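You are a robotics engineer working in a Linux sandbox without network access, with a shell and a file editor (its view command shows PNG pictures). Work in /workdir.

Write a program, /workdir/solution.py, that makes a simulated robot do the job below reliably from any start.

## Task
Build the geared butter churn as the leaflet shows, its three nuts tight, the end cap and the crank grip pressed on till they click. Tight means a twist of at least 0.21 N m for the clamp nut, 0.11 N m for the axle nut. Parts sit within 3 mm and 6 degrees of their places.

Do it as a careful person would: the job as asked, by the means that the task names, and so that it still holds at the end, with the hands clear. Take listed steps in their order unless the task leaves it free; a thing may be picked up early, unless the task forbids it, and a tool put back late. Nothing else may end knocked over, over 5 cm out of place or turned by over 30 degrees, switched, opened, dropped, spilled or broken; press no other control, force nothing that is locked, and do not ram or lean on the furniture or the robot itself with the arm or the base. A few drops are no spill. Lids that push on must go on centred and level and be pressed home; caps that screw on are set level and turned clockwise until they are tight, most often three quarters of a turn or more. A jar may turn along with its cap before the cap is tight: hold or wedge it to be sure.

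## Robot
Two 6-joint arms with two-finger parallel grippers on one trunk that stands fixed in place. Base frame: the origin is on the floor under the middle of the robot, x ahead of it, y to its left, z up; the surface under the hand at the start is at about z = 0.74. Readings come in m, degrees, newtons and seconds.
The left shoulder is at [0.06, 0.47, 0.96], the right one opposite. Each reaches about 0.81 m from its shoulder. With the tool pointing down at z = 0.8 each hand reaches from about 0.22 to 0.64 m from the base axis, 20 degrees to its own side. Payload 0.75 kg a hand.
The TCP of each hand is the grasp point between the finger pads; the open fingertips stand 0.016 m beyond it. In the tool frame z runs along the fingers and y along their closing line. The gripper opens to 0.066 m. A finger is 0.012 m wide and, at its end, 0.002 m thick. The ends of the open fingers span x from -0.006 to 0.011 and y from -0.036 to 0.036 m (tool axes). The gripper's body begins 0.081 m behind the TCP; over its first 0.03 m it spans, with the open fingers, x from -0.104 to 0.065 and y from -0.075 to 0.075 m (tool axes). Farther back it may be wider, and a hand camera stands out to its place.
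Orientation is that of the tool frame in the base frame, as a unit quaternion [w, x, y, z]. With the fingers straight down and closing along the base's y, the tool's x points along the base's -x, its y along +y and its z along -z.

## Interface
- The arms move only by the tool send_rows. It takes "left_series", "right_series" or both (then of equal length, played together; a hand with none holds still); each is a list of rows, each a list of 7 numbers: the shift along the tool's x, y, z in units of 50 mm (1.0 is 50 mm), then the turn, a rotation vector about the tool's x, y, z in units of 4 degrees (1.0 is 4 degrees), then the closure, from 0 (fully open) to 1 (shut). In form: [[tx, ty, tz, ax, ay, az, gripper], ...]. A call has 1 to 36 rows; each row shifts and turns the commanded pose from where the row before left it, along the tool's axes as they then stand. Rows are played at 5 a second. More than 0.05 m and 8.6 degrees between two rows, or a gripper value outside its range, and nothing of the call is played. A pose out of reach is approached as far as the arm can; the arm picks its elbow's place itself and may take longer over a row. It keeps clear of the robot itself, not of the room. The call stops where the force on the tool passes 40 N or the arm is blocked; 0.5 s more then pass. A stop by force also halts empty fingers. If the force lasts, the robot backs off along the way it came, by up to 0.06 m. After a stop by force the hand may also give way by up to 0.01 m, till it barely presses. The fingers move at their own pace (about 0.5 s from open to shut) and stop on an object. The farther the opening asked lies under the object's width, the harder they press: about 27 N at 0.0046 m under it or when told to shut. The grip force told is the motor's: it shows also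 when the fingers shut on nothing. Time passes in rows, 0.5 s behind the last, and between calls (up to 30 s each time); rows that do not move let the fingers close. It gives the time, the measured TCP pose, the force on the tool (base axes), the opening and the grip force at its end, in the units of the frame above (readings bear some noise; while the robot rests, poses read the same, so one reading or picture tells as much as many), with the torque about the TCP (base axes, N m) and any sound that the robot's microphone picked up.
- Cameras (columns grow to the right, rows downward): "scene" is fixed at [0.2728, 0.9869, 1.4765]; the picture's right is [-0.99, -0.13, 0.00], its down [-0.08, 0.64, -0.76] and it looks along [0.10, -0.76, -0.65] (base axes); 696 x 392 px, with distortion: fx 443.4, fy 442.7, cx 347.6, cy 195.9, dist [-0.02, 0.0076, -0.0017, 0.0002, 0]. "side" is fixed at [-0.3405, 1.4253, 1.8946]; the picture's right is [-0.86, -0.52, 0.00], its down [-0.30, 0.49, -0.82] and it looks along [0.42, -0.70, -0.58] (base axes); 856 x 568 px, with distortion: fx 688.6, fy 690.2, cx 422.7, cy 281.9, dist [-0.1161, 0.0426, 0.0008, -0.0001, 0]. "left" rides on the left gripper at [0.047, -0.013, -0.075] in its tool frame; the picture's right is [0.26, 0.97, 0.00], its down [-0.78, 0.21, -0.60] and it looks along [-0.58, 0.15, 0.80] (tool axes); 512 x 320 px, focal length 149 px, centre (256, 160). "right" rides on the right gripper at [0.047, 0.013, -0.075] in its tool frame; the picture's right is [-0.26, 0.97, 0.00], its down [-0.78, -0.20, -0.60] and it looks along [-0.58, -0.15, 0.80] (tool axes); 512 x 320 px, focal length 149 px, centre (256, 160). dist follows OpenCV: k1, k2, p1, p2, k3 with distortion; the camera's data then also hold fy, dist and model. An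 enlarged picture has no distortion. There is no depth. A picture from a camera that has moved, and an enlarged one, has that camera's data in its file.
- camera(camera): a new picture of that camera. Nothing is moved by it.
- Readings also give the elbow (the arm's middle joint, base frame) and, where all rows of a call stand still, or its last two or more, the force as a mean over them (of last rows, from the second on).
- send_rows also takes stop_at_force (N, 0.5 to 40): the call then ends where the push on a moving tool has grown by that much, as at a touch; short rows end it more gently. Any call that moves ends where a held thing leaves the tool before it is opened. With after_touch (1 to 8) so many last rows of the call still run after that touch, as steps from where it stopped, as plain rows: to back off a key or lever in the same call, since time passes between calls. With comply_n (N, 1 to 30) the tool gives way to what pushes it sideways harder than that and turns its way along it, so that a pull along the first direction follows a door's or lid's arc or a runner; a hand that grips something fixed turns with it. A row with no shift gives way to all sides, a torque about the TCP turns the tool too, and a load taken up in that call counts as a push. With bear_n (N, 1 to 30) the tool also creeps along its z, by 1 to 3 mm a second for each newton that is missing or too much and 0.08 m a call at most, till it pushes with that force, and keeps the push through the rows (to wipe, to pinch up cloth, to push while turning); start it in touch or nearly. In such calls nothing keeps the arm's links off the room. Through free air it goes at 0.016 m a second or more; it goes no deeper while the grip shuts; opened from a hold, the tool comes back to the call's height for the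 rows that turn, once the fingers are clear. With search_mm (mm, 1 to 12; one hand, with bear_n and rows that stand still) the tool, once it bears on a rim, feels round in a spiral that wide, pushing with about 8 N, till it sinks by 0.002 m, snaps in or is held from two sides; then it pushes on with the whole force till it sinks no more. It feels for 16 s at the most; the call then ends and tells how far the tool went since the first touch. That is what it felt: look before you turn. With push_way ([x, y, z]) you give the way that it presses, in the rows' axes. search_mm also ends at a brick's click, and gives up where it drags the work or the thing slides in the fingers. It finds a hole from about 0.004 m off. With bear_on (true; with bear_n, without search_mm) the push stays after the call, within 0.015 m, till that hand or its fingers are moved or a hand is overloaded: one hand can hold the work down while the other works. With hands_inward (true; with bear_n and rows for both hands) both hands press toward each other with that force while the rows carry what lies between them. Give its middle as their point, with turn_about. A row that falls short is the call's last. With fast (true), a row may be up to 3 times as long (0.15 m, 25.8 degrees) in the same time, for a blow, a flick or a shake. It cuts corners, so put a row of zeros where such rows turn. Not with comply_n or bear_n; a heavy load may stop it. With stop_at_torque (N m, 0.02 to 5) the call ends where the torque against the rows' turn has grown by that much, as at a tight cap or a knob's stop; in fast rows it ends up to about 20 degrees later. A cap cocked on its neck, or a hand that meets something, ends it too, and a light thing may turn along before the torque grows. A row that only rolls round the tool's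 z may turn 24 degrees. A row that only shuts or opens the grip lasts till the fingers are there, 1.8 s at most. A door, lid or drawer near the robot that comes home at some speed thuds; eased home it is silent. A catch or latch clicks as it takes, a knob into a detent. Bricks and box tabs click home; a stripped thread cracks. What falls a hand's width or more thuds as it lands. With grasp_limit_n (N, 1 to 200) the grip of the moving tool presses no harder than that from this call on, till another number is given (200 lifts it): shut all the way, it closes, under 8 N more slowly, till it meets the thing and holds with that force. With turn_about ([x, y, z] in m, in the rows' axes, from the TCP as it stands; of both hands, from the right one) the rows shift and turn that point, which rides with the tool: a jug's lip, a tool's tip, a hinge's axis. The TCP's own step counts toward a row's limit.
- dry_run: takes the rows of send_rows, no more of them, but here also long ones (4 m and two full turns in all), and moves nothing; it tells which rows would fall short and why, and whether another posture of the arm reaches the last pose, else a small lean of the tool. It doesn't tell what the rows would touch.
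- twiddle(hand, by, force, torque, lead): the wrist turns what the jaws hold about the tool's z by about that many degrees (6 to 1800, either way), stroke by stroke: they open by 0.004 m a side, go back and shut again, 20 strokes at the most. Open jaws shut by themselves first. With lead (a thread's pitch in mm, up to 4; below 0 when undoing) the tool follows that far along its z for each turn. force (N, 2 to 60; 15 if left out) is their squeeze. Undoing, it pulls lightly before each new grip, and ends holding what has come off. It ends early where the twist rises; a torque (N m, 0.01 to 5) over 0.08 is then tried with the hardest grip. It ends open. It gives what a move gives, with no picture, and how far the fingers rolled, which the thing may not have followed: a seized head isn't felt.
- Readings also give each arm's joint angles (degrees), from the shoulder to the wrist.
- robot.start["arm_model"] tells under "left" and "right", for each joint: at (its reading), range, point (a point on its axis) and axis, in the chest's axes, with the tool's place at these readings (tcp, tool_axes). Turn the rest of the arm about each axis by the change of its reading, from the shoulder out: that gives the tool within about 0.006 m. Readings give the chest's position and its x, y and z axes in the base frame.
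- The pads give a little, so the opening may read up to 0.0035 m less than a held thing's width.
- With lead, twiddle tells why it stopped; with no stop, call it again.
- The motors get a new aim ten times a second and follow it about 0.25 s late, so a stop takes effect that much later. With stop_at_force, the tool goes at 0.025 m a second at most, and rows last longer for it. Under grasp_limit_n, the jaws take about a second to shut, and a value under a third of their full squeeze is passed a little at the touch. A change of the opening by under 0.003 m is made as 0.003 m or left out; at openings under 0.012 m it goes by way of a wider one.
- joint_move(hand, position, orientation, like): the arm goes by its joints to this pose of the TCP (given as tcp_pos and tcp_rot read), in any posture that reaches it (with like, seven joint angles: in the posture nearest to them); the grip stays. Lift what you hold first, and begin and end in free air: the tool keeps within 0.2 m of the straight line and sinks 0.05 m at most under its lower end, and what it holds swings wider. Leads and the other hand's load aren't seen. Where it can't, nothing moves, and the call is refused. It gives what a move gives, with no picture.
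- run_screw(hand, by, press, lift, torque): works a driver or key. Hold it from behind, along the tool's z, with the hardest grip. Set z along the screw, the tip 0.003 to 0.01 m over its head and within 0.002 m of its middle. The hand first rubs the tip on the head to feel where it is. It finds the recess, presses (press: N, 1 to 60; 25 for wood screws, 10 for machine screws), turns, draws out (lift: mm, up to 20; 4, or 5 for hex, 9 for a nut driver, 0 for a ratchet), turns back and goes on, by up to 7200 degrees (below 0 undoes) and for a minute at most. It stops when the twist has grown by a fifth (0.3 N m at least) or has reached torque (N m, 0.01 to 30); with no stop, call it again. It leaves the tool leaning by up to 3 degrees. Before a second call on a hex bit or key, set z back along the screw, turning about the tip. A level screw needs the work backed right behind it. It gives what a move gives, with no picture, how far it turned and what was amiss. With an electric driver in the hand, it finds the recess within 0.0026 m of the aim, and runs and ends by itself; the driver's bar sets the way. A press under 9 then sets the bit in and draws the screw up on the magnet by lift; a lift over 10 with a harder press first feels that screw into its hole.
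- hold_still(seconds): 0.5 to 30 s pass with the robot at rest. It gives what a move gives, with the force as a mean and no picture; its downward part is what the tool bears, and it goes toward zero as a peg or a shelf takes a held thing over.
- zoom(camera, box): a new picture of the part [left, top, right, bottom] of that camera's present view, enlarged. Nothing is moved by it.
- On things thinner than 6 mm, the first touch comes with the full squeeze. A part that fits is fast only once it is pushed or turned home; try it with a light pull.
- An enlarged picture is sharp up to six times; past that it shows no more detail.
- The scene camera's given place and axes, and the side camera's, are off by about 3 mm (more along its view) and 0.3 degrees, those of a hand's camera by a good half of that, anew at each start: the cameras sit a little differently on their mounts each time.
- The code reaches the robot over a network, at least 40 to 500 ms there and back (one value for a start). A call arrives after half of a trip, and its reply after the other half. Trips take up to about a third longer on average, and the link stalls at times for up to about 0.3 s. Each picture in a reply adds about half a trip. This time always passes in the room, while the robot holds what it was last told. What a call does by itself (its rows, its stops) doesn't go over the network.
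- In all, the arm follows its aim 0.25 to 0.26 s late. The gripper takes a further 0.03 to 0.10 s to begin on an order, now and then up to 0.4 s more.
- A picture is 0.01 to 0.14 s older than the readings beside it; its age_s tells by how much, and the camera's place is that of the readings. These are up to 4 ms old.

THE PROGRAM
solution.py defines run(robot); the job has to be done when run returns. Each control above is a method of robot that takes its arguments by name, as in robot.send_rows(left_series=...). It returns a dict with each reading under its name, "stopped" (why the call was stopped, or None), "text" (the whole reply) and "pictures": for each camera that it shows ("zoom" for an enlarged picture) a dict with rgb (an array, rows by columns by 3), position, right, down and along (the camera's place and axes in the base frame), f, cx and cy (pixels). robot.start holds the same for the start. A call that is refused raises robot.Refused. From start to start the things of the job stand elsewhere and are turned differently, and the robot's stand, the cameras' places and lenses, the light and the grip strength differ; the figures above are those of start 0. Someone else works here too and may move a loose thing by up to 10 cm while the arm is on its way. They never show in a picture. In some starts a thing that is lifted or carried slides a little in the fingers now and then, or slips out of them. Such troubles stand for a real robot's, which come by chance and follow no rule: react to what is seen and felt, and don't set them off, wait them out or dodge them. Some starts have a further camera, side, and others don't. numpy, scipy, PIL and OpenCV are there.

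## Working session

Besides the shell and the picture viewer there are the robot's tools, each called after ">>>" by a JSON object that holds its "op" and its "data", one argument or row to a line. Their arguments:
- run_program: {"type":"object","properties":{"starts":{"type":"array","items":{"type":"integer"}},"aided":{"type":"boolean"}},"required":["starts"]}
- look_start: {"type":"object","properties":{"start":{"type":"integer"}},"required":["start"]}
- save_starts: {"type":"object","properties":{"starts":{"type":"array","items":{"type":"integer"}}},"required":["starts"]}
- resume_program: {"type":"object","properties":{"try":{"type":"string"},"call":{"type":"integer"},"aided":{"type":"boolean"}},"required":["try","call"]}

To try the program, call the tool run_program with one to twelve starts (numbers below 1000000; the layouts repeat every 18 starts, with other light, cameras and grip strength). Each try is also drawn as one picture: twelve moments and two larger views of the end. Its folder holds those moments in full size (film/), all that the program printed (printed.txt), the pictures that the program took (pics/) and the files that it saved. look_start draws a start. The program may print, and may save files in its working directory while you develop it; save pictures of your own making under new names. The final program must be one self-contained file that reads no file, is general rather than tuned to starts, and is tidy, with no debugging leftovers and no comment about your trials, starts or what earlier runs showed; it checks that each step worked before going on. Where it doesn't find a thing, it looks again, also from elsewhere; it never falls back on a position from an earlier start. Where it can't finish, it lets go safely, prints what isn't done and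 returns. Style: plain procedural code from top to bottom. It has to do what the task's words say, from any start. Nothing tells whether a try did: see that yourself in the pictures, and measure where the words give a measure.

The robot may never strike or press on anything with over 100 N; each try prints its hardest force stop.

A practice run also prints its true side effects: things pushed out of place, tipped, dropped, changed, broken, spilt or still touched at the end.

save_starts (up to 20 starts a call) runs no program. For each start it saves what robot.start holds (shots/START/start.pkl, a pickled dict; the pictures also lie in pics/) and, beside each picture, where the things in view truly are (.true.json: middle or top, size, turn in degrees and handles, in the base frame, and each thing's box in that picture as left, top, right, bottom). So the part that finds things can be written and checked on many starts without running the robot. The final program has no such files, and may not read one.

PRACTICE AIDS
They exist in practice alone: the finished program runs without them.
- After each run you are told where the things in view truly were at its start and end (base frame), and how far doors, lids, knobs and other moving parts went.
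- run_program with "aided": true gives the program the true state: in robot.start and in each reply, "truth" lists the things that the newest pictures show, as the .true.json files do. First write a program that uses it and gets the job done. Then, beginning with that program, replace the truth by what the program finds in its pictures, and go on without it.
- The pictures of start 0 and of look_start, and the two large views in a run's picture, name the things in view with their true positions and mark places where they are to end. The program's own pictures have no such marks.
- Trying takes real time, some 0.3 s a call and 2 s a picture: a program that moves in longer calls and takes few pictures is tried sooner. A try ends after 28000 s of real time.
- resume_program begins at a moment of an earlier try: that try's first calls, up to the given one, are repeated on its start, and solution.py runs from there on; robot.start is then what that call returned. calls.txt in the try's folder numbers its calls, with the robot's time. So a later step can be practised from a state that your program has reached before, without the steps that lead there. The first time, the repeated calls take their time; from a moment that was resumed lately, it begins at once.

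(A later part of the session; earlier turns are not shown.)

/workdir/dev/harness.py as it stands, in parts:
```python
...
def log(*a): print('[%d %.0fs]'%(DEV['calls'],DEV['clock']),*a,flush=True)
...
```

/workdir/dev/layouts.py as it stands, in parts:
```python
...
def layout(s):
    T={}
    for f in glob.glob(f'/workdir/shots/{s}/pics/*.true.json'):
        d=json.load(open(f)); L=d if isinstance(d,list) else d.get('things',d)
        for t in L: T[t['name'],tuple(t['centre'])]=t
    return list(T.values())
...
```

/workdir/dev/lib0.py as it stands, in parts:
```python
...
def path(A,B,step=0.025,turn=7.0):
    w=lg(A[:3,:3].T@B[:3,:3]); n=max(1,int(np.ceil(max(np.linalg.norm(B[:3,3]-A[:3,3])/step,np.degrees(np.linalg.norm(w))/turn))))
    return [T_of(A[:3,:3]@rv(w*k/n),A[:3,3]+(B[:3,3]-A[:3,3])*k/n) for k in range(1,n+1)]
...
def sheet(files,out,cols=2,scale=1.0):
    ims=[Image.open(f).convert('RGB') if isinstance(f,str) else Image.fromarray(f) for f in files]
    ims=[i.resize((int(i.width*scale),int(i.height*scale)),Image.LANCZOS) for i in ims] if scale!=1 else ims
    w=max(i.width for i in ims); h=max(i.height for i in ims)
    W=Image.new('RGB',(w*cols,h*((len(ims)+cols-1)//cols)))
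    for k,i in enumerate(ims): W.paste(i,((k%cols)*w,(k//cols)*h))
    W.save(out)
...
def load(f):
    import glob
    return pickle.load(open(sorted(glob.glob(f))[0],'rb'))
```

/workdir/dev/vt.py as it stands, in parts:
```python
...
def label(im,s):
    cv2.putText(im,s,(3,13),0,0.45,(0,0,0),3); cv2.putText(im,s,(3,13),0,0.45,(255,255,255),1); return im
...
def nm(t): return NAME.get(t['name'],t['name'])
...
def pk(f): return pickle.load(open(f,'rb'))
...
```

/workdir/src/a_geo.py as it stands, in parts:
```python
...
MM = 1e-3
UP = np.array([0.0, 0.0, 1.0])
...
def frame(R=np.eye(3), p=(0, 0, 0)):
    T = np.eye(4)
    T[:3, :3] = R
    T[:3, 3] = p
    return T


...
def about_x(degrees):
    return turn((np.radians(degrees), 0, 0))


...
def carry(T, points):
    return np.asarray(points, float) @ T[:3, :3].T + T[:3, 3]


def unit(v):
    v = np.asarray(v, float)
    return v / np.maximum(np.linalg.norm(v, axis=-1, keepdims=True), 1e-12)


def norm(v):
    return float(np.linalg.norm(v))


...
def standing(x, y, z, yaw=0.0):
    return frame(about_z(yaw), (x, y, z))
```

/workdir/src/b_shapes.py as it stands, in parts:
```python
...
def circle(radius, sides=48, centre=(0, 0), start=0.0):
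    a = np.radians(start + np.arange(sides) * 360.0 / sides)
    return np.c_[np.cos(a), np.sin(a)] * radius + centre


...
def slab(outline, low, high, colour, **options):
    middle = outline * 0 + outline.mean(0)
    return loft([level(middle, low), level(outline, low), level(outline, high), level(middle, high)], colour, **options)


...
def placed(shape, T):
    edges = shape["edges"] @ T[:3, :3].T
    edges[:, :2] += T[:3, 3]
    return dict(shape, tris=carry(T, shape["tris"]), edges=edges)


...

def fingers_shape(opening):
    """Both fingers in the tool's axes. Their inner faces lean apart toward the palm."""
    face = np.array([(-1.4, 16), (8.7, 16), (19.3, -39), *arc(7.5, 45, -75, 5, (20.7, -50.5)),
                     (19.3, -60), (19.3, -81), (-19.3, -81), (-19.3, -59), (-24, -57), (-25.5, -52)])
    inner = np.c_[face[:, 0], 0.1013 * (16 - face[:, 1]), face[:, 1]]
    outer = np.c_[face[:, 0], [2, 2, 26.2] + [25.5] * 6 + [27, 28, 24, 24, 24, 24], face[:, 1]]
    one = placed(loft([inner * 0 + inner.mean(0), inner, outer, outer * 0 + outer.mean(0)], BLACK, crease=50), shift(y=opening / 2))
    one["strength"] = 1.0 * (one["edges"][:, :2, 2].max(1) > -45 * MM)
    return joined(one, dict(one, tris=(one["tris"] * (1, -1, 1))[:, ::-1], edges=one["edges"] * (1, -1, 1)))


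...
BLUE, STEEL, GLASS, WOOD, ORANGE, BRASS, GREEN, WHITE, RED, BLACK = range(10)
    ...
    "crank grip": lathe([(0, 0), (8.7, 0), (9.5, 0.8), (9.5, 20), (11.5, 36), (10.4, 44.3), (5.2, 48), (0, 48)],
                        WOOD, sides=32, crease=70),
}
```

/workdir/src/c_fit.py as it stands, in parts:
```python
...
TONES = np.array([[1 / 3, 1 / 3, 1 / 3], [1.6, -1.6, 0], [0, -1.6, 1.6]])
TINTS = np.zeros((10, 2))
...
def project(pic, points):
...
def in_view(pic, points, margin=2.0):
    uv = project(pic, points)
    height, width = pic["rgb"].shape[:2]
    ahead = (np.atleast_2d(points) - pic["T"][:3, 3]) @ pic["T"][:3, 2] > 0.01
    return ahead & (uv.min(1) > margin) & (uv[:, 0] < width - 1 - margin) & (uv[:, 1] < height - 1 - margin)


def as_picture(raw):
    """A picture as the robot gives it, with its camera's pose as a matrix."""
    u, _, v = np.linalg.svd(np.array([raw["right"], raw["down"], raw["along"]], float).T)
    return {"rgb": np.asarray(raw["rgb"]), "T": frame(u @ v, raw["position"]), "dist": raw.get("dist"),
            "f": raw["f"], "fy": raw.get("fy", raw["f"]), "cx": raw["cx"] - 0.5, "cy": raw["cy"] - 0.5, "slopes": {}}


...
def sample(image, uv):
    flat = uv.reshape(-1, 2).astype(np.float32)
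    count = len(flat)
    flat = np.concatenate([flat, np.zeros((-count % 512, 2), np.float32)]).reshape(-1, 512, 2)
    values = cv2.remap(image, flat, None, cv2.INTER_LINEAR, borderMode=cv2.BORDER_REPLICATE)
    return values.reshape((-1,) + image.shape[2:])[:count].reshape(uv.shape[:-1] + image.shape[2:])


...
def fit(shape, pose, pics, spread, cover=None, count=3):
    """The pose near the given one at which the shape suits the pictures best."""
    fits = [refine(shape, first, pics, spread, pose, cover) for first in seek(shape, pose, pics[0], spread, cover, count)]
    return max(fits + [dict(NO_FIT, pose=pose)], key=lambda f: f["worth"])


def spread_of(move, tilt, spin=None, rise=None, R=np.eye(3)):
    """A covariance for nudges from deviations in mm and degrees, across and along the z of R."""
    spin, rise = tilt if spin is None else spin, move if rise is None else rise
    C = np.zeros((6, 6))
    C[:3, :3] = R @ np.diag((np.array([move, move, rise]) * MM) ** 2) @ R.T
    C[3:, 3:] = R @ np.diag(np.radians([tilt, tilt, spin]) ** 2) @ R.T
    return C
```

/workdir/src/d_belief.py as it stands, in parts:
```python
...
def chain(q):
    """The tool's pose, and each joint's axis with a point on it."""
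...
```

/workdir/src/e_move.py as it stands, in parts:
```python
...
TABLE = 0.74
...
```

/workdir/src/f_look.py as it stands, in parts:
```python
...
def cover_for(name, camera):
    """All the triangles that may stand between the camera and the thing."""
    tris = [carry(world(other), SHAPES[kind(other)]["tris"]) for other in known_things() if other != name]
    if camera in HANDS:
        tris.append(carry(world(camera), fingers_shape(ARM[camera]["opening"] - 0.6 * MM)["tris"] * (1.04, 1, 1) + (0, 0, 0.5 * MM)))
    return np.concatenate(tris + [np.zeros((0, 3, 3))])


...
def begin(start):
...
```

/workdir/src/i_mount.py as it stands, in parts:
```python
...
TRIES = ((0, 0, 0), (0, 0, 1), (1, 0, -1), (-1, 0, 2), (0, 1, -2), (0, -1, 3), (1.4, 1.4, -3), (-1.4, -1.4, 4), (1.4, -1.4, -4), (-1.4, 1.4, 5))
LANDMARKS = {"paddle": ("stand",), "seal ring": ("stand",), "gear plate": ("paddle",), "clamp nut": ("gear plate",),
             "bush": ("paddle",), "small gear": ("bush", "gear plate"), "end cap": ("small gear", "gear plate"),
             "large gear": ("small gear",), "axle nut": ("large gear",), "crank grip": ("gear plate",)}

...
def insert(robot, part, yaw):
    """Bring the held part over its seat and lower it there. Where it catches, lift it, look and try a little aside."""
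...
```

View /tmp/a.png

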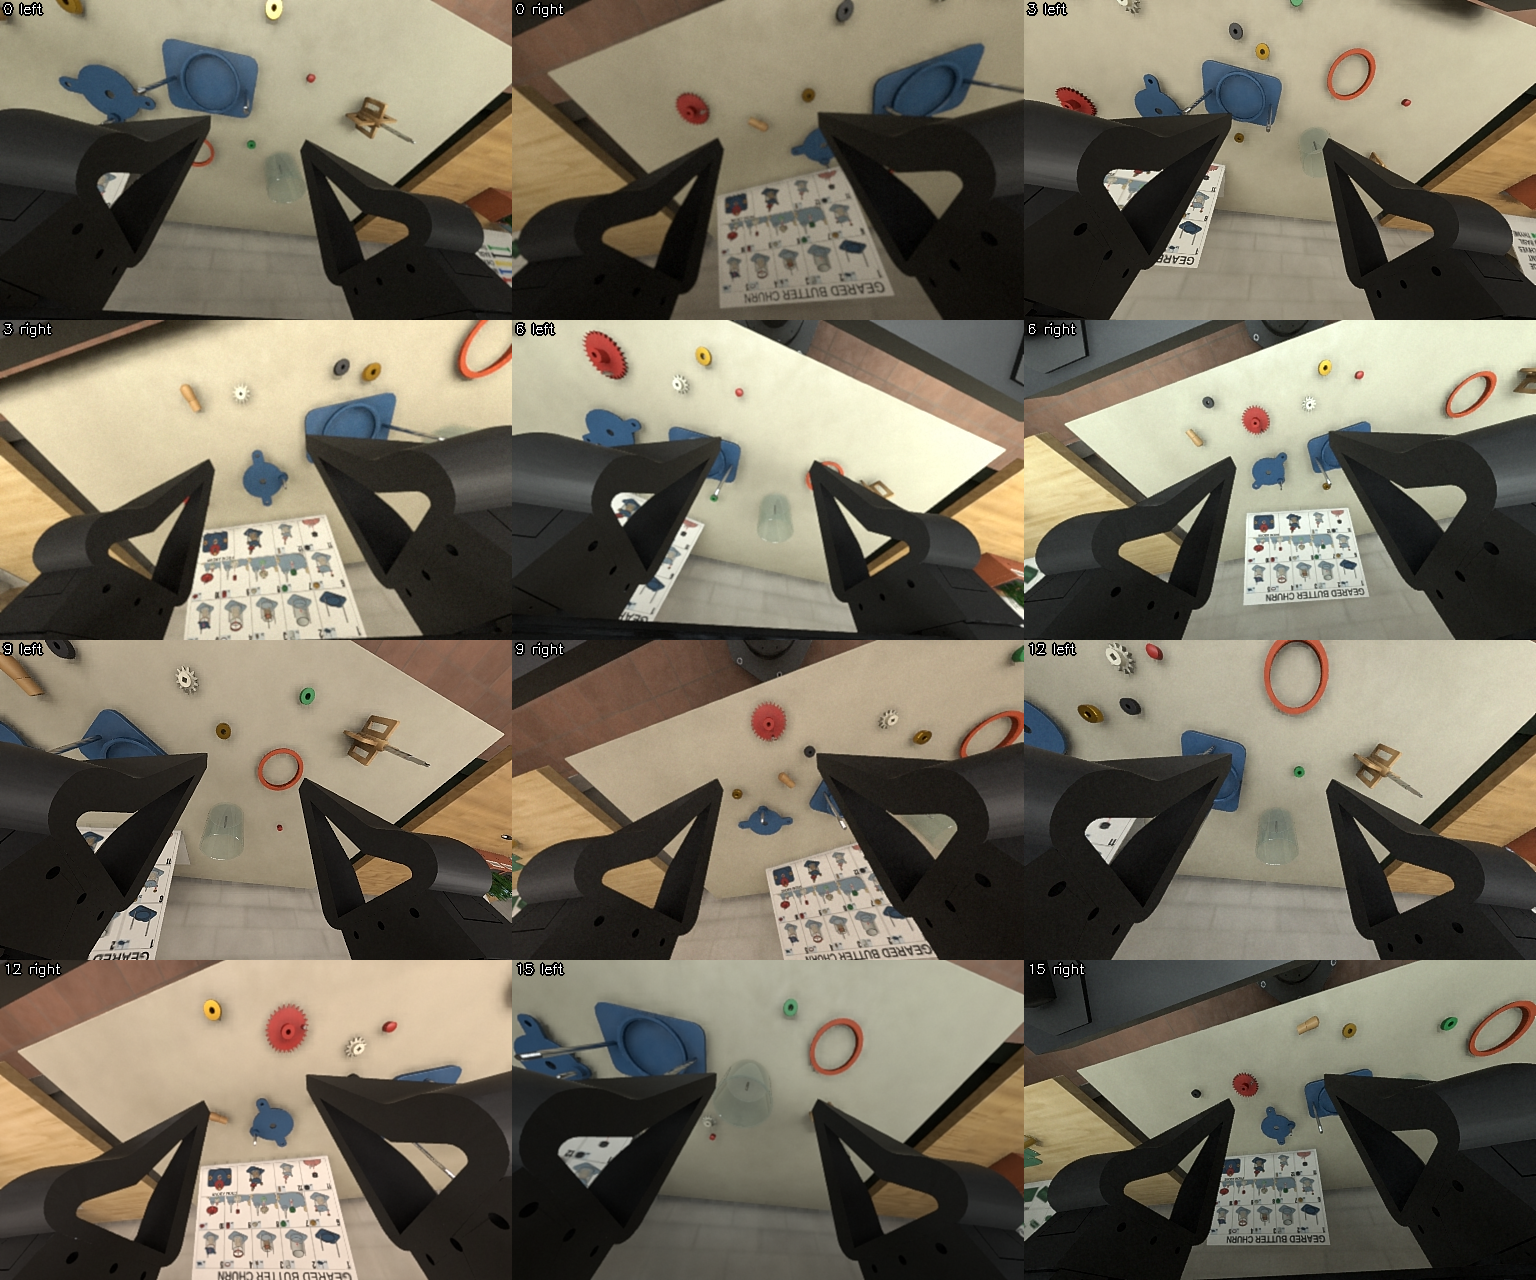

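```bash
cd /workdir/dev; cat > /tmp/c.py <<'E'
import sys; sys.path.insert(0,'/workdir/dev')
from layouts import *
ims=[]
def board(lean=27.5,y0=-96.5):
    T=frame(about_x(-lean),(0,y0*MM,0))
    return carry(T,np.array([(-210,0,0),(210,0,0),(210,0,297),(-210,0,297)])*MM)
for s in (0,3,13,17):
    st=pk(f'/workdir/shots/{s}/start.pkl'); t=[t for t in layout(s) if t['name']=='leaflet'][0]; print(t)
    for c in ('scene','side'):
        p=as_picture(st['pictures'][c]); T=standing(*t['centre'][:2],TABLE,t['yaw'])
        uv=project(p,carry(T,board())); foot=project(p,carry(T,np.array([(-210,-96.5,0),(210,-96.5,0),(210,96.5,0),(-210,96.5,0)])*MM))
        m=uv.mean(0); k=2.0; A=np.array([[k,0,200-k*m[0]],[0,k,200-k*m[1]]]); im=cv2.warpAffine(p['rgb'],A,(400,400),flags=cv2.INTER_CUBIC)
        for q,col in ((uv,(0,255,255)),(foot,(255,0,255))): cv2.polylines(im,[(q*k+A[:,2]).round().astype(np.int32)],True,col)
        ims.append(label(im,f'{s} {c}'))
sheet(ims,'/tmp/a.png',4)
E
rm -f /tmp/a.png; python3 /tmp/c.py
```

```text
{'name': 'leaflet', 'centre': [0.732, -0.122, 0.873], 'size': [0.42, 0.193, 0.265], 'yaw': -86.0, 'tilt': 0, 'foot_top_z': [0.74, 1.005], 'box': [98, 173, 142, 207]}
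{'name': 'leaflet', 'centre': [0.754, -0.101, 0.873], 'size': [0.42, 0.193, 0.265], 'yaw': -94.0, 'tilt': 0, 'foot_top_z': [0.74, 1.005], 'box': [80, 163, 202, 268]}
{'name': 'leaflet', 'centre': [0.707, -0.251, 0.873], 'size': [0.42, 0.193, 0.265], 'yaw': -92.0, 'tilt': 0, 'foot_top_z': [0.74, 1.005], 'box': [70, 172, 135, 216]}
{'name': 'leaflet', 'centre': [0.825, -0.147, 0.873], 'size': [0.42, 0.193, 0.265], 'yaw': -82.0, 'tilt': 0, 'foot_top_z': [0.74, 1.005], 'box': [80, 175, 186, 320]}
```

View /tmp/a.png

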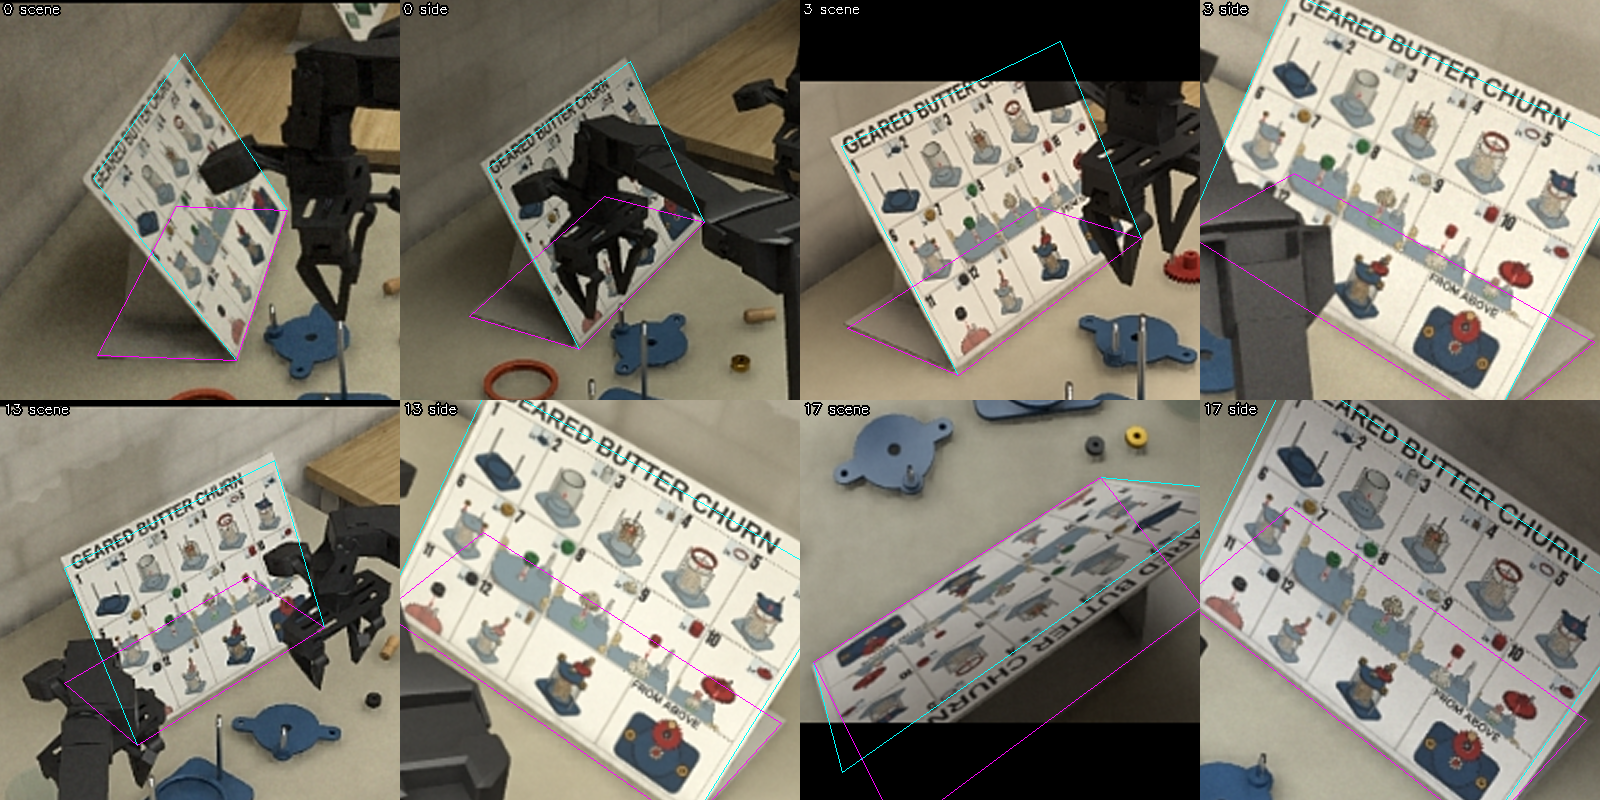

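```bash
cd /workdir/dev; cat > /tmp/c.py <<'E'
import sys; sys.path.insert(0,'/workdir/dev')
from layouts import *
def easel(d,h):
    L=np.hypot(d,h); face=np.array([(210,0),(210,L),(-210,L),(-210,0)])
    return placed(slab(face,-3,0,WHITE),frame(about_x(np.degrees(np.arctan2(h,d))),(0,-94*MM,3*MM)))
data=[]
for s in (0,3,13,17):
    st=pk(f'/workdir/shots/{s}/start.pkl'); t=[t for t in layout(s) if t['name']=='leaflet'][0]
    data+=[(as_picture(st['pictures'][c]),standing(*t['centre'][:2],TABLE,t['yaw'])) for c in ('scene','side')]
for h in (258,262,266):
  print(h,[(d,round(np.mean([fit(easel(d,h),T,[p],spread_of(3,0.3,0.5,3))['worth'] for p,T in data]),2)) for d in range(150,195,5)])
E
python3 /tmp/c.py
```

```text
258 [(150, np.float64(0.72)), (155, np.float64(0.73)), (160, np.float64(0.62)), (165, np.float64(0.51)), (170, np.float64(0.44)), (175, np.float64(0.39)), (180, np.float64(0.36)), (185, np.float64(0.35)), (190, np.float64(0.34))]
262 [(150, np.float64(0.76)), (155, np.float64(0.69)), (160, np.float64(0.59)), (165, np.float64(0.52)), (170, np.float64(0.46)), (175, np.float64(0.38)), (180, np.float64(0.35)), (185, np.float64(0.35)), (190, np.float64(0.34))]
266 [(150, np.float64(0.72)), (155, np.float64(0.64)), (160, np.float64(0.59)), (165, np.float64(0.52)), (170, np.float64(0.46)), (175, np.float64(0.38)), (180, np.float64(0.36)), (185, np.float64(0.35)), (190, np.float64(0.35))]
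```

```bash
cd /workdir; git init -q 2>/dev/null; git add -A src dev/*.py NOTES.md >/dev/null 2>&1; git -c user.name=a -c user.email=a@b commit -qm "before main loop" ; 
mv src/i_mount.py src/j_mount.py; mv src/h_handle.py src/i_handle.py; mv src/g_plan.py src/h_plan.py
python3 - <<'E'
p='/workdir/src/b_shapes.py'; s=open(p).read()
s=s.replace('''def fingers_shape(''','''def leaflet_shape():
    board = slab(np.array([(210, 0), (210, 302), (-210, 302), (-210, 0)]), -3, 0, WHITE)
    return placed(board, frame(about_x(60), (0, -94 * MM, 3 * MM)))


def fingers_shape(''')
s=s.replace('''                        WOOD, sides=32, crease=70),
}''','''                        WOOD, sides=32, crease=70),
    "leaflet": leaflet_shape(),
}''')
open(p,'w').write(s)
E
cat > src/g_find.py <<'E'


# ---------------------------------------------------------------- finding things

CELL = 3 * MM
GROUND = np.stack(np.meshgrid(np.arange(0.18, 0.9, CELL), np.arange(-0.66, 0.8, CELL), [TABLE], indexing="ij"), -1)[:, :, 0]

# For each kind: its colour, and the height and the inner and outer radius of the patch that it makes from above (mm).
PATCHES = {
    "stand": (BLUE, 14, 0, 66),
    "gear plate": (BLUE, 11, 0, 50),
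    "seal ring": (ORANGE, 8, 43, 52),
    "large gear": (RED, 8, 0, 34),
    "paddle": (WOOD, 35, 0, 34),
    "bush": (GREEN, 11, 0, 12),
    "end cap": (RED, 8, 0, 8),
    "clamp nut": (BRASS, 11, 0, 14),
    "crank grip": (WOOD, 11, 0, 14),
    "axle nut": (BLACK, 11, 0, 12),
    "small gear": (WHITE, 6, 0, 18),
    "jar": (GLASS, 50, 0, 48),
}


def ramp(values, low, high):
    return np.clip((values - low) / (high - low), 0, 1).astype(np.float32)


def blotted(pic, tris):
    """The pixels that the triangles cover."""
    mask = np.zeros(pic["rgb"].shape[:2], np.uint8)
    tris = tris[((tris - pic["T"][:3, 3]) @ pic["T"][:3, 2]).min(1) > 0.003]
    for corners in np.clip(project(pic, tris.reshape(-1, 3)), -5000, 5000).reshape(-1, 3, 2):
        cv2.fillConvexPoly(mask, np.round(corners).astype(np.int32), 1)
    return mask


def from_above(pic, image, height=0.0):
    """The image laid out over the table at this height; zero where the picture doesn't reach."""
    points = GROUND.reshape(-1, 3) + UP * height
    return (sample(image, project(pic, points)).T * in_view(pic, points)).T.reshape(GROUND.shape[:2] + image.shape[2:])


def tones_of(pic):
    """Brightness, redness and blueness against the table top around each pixel."""
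    tones = cv2.transform(np.log(cv2.GaussianBlur(pic["rgb"].astype(np.float32), (0, 0), 0.6) + 14), TONES)
    top = from_above(pic, tones)[20:200, 80:-80].reshape(-1, 3)
    top = np.median(top[top[:, 0] >= np.percentile(top[:, 0], 95) - 0.6], axis=0) if top.any() else tones.mean((0, 1))
    soft = cv2.blur(tones, (5, 5)) - top
    bare = ((np.linalg.norm(soft[:, :, 1:], axis=2) < 0.1) & (soft[:, :, 0] > -0.6)).astype(np.float32)[:, :, None]
    spread = [cv2.blur(cv2.blur(image, (71, 71)), (71, 71)) for image in ((tones - top) * bare, bare.repeat(3, 2))]
    return (tones - top - spread[0] / (spread[1] + 0.02)).astype(np.float32)


def coloured(tones, colour):
    """How much each pixel looks like the colour."""
    bright, tint = tones[..., 0], tones[..., 1:]
    grey = ramp(np.linalg.norm(tint, axis=-1), 0.45, 0.25)
    if colour == BLACK:
        return ramp(bright, -0.25, -0.55) * ramp(np.linalg.norm(tint - (0, 0.15), axis=-1), 0.55, 0.35)
    if colour == WHITE:
        return ramp(np.abs(bright + 0.02), 0.04, 0.14) * ramp(bright, -0.9, -0.5) * grey
    if colour == GLASS:
        return ramp(-tint[..., 0], -0.02, 0.09) * ramp(bright, -0.5, -0.3) * grey
    size, way = norm(TINTS[colour]), unit(TINTS[colour])
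    along, across = tint @ way, np.abs(tint @ (way[::-1] * (1, -1)))
    return ramp(along / size, 0.2, 0.55) * ramp(across / (np.abs(along) + 0.15), 0.5, 0.25) * ramp(along / size, 3, 2)


def ring_mean(image, inner, outer):
    steps = np.arange(-int(outer * MM / CELL) - 1, int(outer * MM / CELL) + 2) * CELL / MM
    radius = np.hypot(*np.meshgrid(steps, steps))
    kernel = ramp(radius, outer + 1.5, outer - 1.5) * (radius >= inner)
    return cv2.filter2D(image, -1, kernel / kernel.sum(), borderType=cv2.BORDER_CONSTANT)


def hints(pic, tones, free, name):
    """The likeliest few (score, point) for a patch like the part's on the table, among the free pixels."""
    colour, height, inner, outer = PATCHES[name]
    bare = ramp(np.linalg.norm(tones[..., 1:], axis=-1), 0.2, 0.1) * ramp(tones[..., 0], -0.6, -0.35)
    own = coloured(tones, colour)
    patch, around, bare = np.moveaxis(from_above(pic, np.dstack([own * free, own, bare]), height * MM), 2, 0)
    rim = (1.25 * outer + 6, 1.25 * outer + 20)
    score = (ring_mean(patch, inner, outer) - ring_mean(around, *rim)) * ramp(ring_mean(bare, *rim), 0.1, 0.7)
    found = []
    while len(found) < 4 and score.max() > 0.15:
        best = np.unravel_index(np.argmax(score), score.shape)
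        found.append((float(score[best]), GROUND[best] + UP * height * MM))
        score[np.linalg.norm(GROUND - GROUND[best], axis=2) < (outer + 12) * MM] = 0
    return found
E
cat > dev/t_hints.py <<'E'
from layouts import *
import collections
R=collections.defaultdict(list); t0=time.time()
for s in range(18):
    st=pk(f'/workdir/shots/{s}/start.pkl'); begin(st)
    for c in ('scene','side','left','right'):
        p=dict(as_picture(st['pictures'][c]),camera=c); tones=tones_of(p); tr_=json.load(open(f'/workdir/shots/{s}/pics/000_{c}.true.json'))['things']
        free=1.0-blotted(p,cover_for(None,c))
        for n in PATCHES:
            T=[t for t in tr_ if nm(t)==n]; H=hints(p,tones,free.astype(np.float32),n)
            for t in T:
                b=t['box']; rk=[k for k,(sc,q) in enumerate(H) if b[0]-2<project(p,q)[0,0]<b[2]+2 and b[1]-2<project(p,q)[0,1]<b[3]+2]
                R[n].append((s,c,rk[0] if rk else 9,H[rk[0]][0] if rk else 0,len(H),norm((H[rk[0]][1]-t['centre'])[:2]) if rk else 0))
print(time.time()-t0)
for n,L in R.items():
    for grp in (('scene','side'),('left','right')):
        M=[l for l in L if l[1] in grp]; ok=[l for l in M if l[2]<9]
        print('%-11s'%n,grp[0][:2],dict(sorted(collections.Counter(l[2] for l in M).items())),'score',np.percentile([l[3] for l in ok],[10,50]).round(2),'n %.1f'%np.mean([l[4] for l in M]),'err',(np.percentile([l[5] for l in ok],[50,95])*1e3).round(),[(l[0],l[1][:2]) for l in M if l[2]==9][:8])
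E
cd dev; python3 t_hints.py
```

```text
bash: git: command not found
Traceback (most recent call last):
  File "/workdir/dev/t_hints.py", line 12, in <module>
    b=t['box']; rk=[k for k,(sc,q) in enumerate(H) if b[0]-2<project(p,q)[0,0]<b[2]+2 and b[1]-2<project(p,q)[0,1]<b[3]+2]
      ~^^^^^^^
KeyError: 'box'
```

```bash
cd /workdir; mkdir -p bak; cp -r src bak/src_$(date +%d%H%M); cd dev; sed -i "s/T=\[t for t in tr_ if nm(t)==n\]/T=[t for t in tr_ if nm(t)==n and 'box' in t]/" t_hints.py; python3 t_hints.py
```

```text
62.95025587081909
stand       sc {0: 24, 1: 11, 2: 1} score [0.61 0.74] n 3.7 err [ 30. 217.] []
stand       le {0: 16, 1: 15, 2: 3, 9: 2} score [0.27 0.48] n 2.6 err [44. 84.] [(1, 'ri'), (12, 'ri')]
gear plate  sc {0: 32, 1: 1, 3: 1, 9: 1} score [0.69 0.86] n 3.9 err [10. 26.] [(5, 'si')]
gear plate  le {0: 22, 1: 4, 2: 3, 3: 1, 9: 4} score [0.18 0.87] n 3.5 err [19. 58.] [(7, 'le'), (9, 'le'), (10, 'le'), (16, 'le')]
seal ring   sc {0: 34, 9: 2} score [0.87 0.97] n 2.3 err [ 6. 12.] [(11, 'si'), (14, 'si')]
seal ring   le {0: 29, 9: 2} score [0.28 0.89] n 1.5 err [18. 45.] [(16, 'ri'), (17, 'ri')]
large gear  sc {0: 36} score [0.75 0.99] n 3.1 err [ 7. 22.] []
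large gear  le {0: 24, 9: 1} score [0.8  0.96] n 2.4 err [13. 49.] [(4, 'ri')]
paddle      sc {0: 33, 1: 2, 9: 1} score [0.58 0.75] n 3.6 err [ 9. 46.] [(13, 'sc')]
paddle      le {0: 16, 1: 1, 9: 3} score [0.29 0.77] n 2.2 err [21. 97.] [(5, 'le'), (6, 'le'), (15, 'le')]
bush        sc {0: 33} score [0.9  0.95] n 1.7 err [ 7. 13.] []
bush        le {0: 24, 9: 2} score [0.85 0.93] n 1.0 err [12. 34.] [(3, 'le'), (17, 'ri')]
end cap     sc {0: 36} score [0.88 0.93] n 4.0 err [ 7. 12.] []
end cap     le {0: 19, 9: 1} score [0.82 0.88] n 4.0 err [15. 37.] [(8, 'ri')]
clamp nut   sc {0: 36, 1: 35, 9: 1} score [0.91 0.94] n 3.6 err [ 6. 11.] [(4, 'sc')]
clamp nut   le {0: 33, 1: 15, 3: 1, 9: 3} score [0.41 0.86] n 2.8 err [14. 35.] [(11, 'ri'), (17, 'le'), (17, 'ri')]
crank grip  sc {0: 33, 1: 1, 2: 2} score [0.81 0.87] n 4.0 err [ 7. 23.] []
crank grip  le {0: 24, 9: 1} score [0.81 0.86] n 3.8 err [14. 38.] [(0, 'le')]
axle nut    sc {0: 34, 9: 1} score [0.93 0.97] n 4.0 err [ 6. 11.] [(0, 'si')]
axle nut    le {0: 21, 9: 3} score [0.74 0.95] n 4.0 err [14. 35.] [(1, 'le'), (10, 'ri'), (12, 'ri')]
small gear  sc {0: 19, 1: 5, 2: 1, 3: 2, 9: 9} score [0.6  0.69] n 4.0 err [ 8. 17.] [(1, 'sc'), (1, 'si'), (2, 'si'), (4, 'si'), (5, 'si'), (9, 'si'), (10, 'sc'), (10, 'si')]
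small gear  le {0: 11, 1: 5, 2: 3, 3: 2, 9: 6} score [0.49 0.61] n 4.0 err [15. 34.] [(1, 'le'), (1, 'ri'), (3, 'le'), (6, 'ri'), (7, 'le'), (17, 'ri')]
jar         sc {0: 34, 1: 1, 9: 1} score [0.32 0.64] n 3.9 err [29. 69.] [(7, 'si')]
jar         le {0: 19, 2: 1, 9: 9} score [0.43 0.61] n 3.3 err [35. 64.] [(1, 'ri'), (2, 'ri'), (3, 'ri'), (4, 'ri'), (5, 'ri'), (9, 'ri'), (10, 'ri'), (13, 'ri')]
```

```bash
cd /workdir/dev; cat > /tmp/c.py <<'E'
import sys; sys.path.insert(0,'/workdir/dev')
from layouts import *
D=np.loadtxt('/workdir/runs/030_start0/loads.txt'); print(D.shape)
ims=[]
X=[];Y=[];G=[]
for r in D[D[:,1]==1]:
    aim,q,F,M=r[2:8],r[8:14],r[14:17],r[17:20]; T,ax,pt=chain(q)
    J=np.c_[np.cross(ax,T[:3,3]-pt),ax]; X.append(aim-q); Y.append(J@np.r_[F,M]); G.append(r[0])
X=np.array(X);Y=np.array(Y)
for j in range(6):
    im=np.full((330,330,3),255,np.uint8); x,y=X[:,j],Y[:,j]
    for a,b,g in zip(x,y,G): cv2.circle(im,(int(15+300*(a-x.min())/np.ptp(x)),int(315-300*(b-y.min())/np.ptp(y))),2,(0,0,200) if g<850 else (200,0,0),-1)
    ims.append(label(im,'j%d x %.2f..%.2f y %.2f..%.2f'%(j,x.min(),x.max(),y.min(),y.max()))); print(j,np.polyfit(x,y,1))
sheet(ims,'/tmp/a.png',3)
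E
rm -f /tmp/a.png; python3 /tmp/c.py
```

```text
(150, 20)
0 [-0.317 -0.026]
1 [-0.39 -0.5 ]
2 [-0.295 -0.529]
3 [ 0.027 -0.035]
4 [-0.045 -0.065]
5 [-0.067  0.   ]
```

View /tmp/a.png

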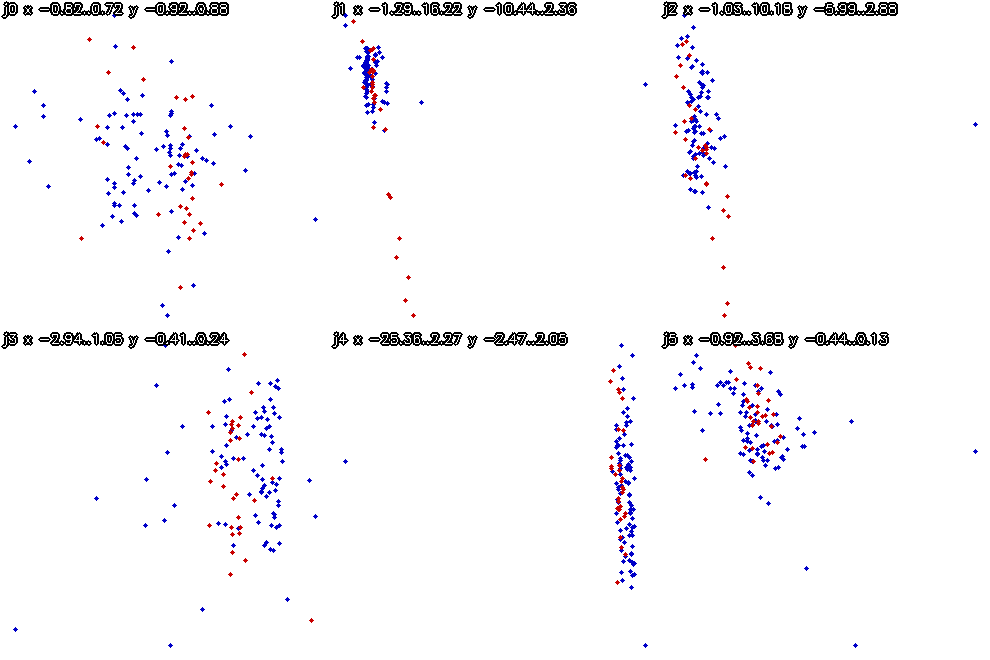

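```bash
cd /workdir/dev; cat >> /tmp/c.py <<'E'
for g,x,y,r in list(zip(G,X,Y,D[D[:,1]==1]))[-22:]: print(int(g),x.round(2),y.round(2),r[14:17])
print(r[8:14])
E
python3 /tmp/c.py | tail -23
```

```text
866 [ 0.06  0.26  0.13  0.04 -0.14  0.26] [ 0.37 -0.91 -1.08  0.07 -0.43 -0.07] [ 2.7 -0.6  2. ]
867 [ 0.09  0.47  0.15 -0.06 -0.14  0.37] [-0.22 -1.08 -1.03 -0.15 -0.26 -0.02] [ 1.7 -1.3  2.4]
868 [ 0.08  0.2  -0.81  0.03  0.26  0.36] [-0.32  0.84  1.4  -0.13  0.77 -0.02] [-4.1  1.2 -1.8]
872 [ 0.07  0.35 -0.5   0.04  0.16  0.23] [ 0.05  0.47  1.68 -0.    1.25 -0.01] [-5.8  2.8 -1. ]
873 [ 0.09  0.42  0.15 -0.05 -0.18  0.34] [ 0.39 -1.39 -1.22  0.08 -0.3   0.01] [ 2.1 -0.1  2.9]
874 [ 0.01  0.75 -0.15 -0.04  0.1   0.42] [ 0.38 -1.66 -1.04  0.06 -0.01 -0.01] [0.7 0.5 3.4]
875 [ 0.06  0.25 -0.26 -0.07  0.15  0.49] [ 0.04  0.05  0.09  0.04  0.05 -0.06] [-0.3  0.1 -0.1]
876 [ 0.06  0.43 -0.02 -0.04  0.    0.65] [-0.28 -1.06 -1.12 -0.09 -0.37 -0.05] [ 1.9 -1.6  2.2]
877 [ 0.07  0.33  0.1  -0.06 -0.11  0.7 ] [ 0.15 -0.72 -0.97  0.07 -0.42 -0.04] [ 2.4 -0.9  1.5]
878 [-0.08  1.07  0.25 -0.05 -0.15  0.57] [-0.32 -2.52 -0.49 -0.17  0.78 -0.07] [-4.4  1.2  4.9]
879 [-0.34  0.39  0.13  0.05  0.04  0.02] [ 0.53 -2.43 -2.09  0.04 -0.57  0.06] [ 3.2 -0.2  4.7]
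880 [-0.02  1.26  0.38 -0.27 -0.29  0.59] [-0.03 -5.3  -3.72 -0.03 -0.41 -0.  ] [ 2.9 -1.4 10.7]
881 [-0.44  1.35  0.79  0.21 -0.79  0.16] [ 0.73 -5.42 -2.91  0.14  0.36 -0.06] [-0.1  1.5 11.1]
882 [-0.4   1.69  0.77  0.07 -0.77  0.21] [ 0.21 -8.   -4.6   0.09  0.23  0.1 ] [ 0.4  0.5 16.2]
883 [ 0.05  1.9   0.94 -0.35 -0.92  0.51] [-0.36 -7.18 -2.49 -0.15  1.51  0.03] [-6.9  2.5 14.5]
884 [ 0.05  2.21  0.93 -0.26 -0.82  0.47] [ 0.2  -9.82 -5.65 -0.01  0.2  -0.  ] [ 0.1  0.4 19.7]
885 [-0.36  2.4   0.97  0.24 -0.64  0.01] [ 0.11 -8.86 -3.07 -0.09  1.67  0.13] [-8.5  4.5 17.4]
886 [ 0.03  2.72  0.82 -0.07 -0.41  0.22] [ -0.27 -10.44  -5.99  -0.26   0.1    0.01] [-0.7 -0.2 20.6]
887 [ 0.13  0.39 -0.51 -0.04 -0.11  0.34] [-0.37 -0.01  0.21 -0.21  0.23  0.  ] [-1.  -0.3  0.2]
888 [ 0.09  0.33 -0.41  0.05 -0.07  0.28] [-0.41 -0.52 -0.17 -0.17  0.16 -0.09] [-0.8 -0.7  1.2]
889 [ 0.07 -0.78 -0.97 -0.17  0.31  0.24] [-0.1   2.08  1.08 -0.04 -0.13  0.09] [ 0.6 -0.3 -4.1]
891 [-0.48  0.11 -0.62  1.    0.12 -0.45] [-0.46 -0.1  -1.86 -0.36 -1.   -0.09] [6.  1.5 2.2]
[ 32.212  -8.752 105.64   -3.139  82.328   9.181]
```

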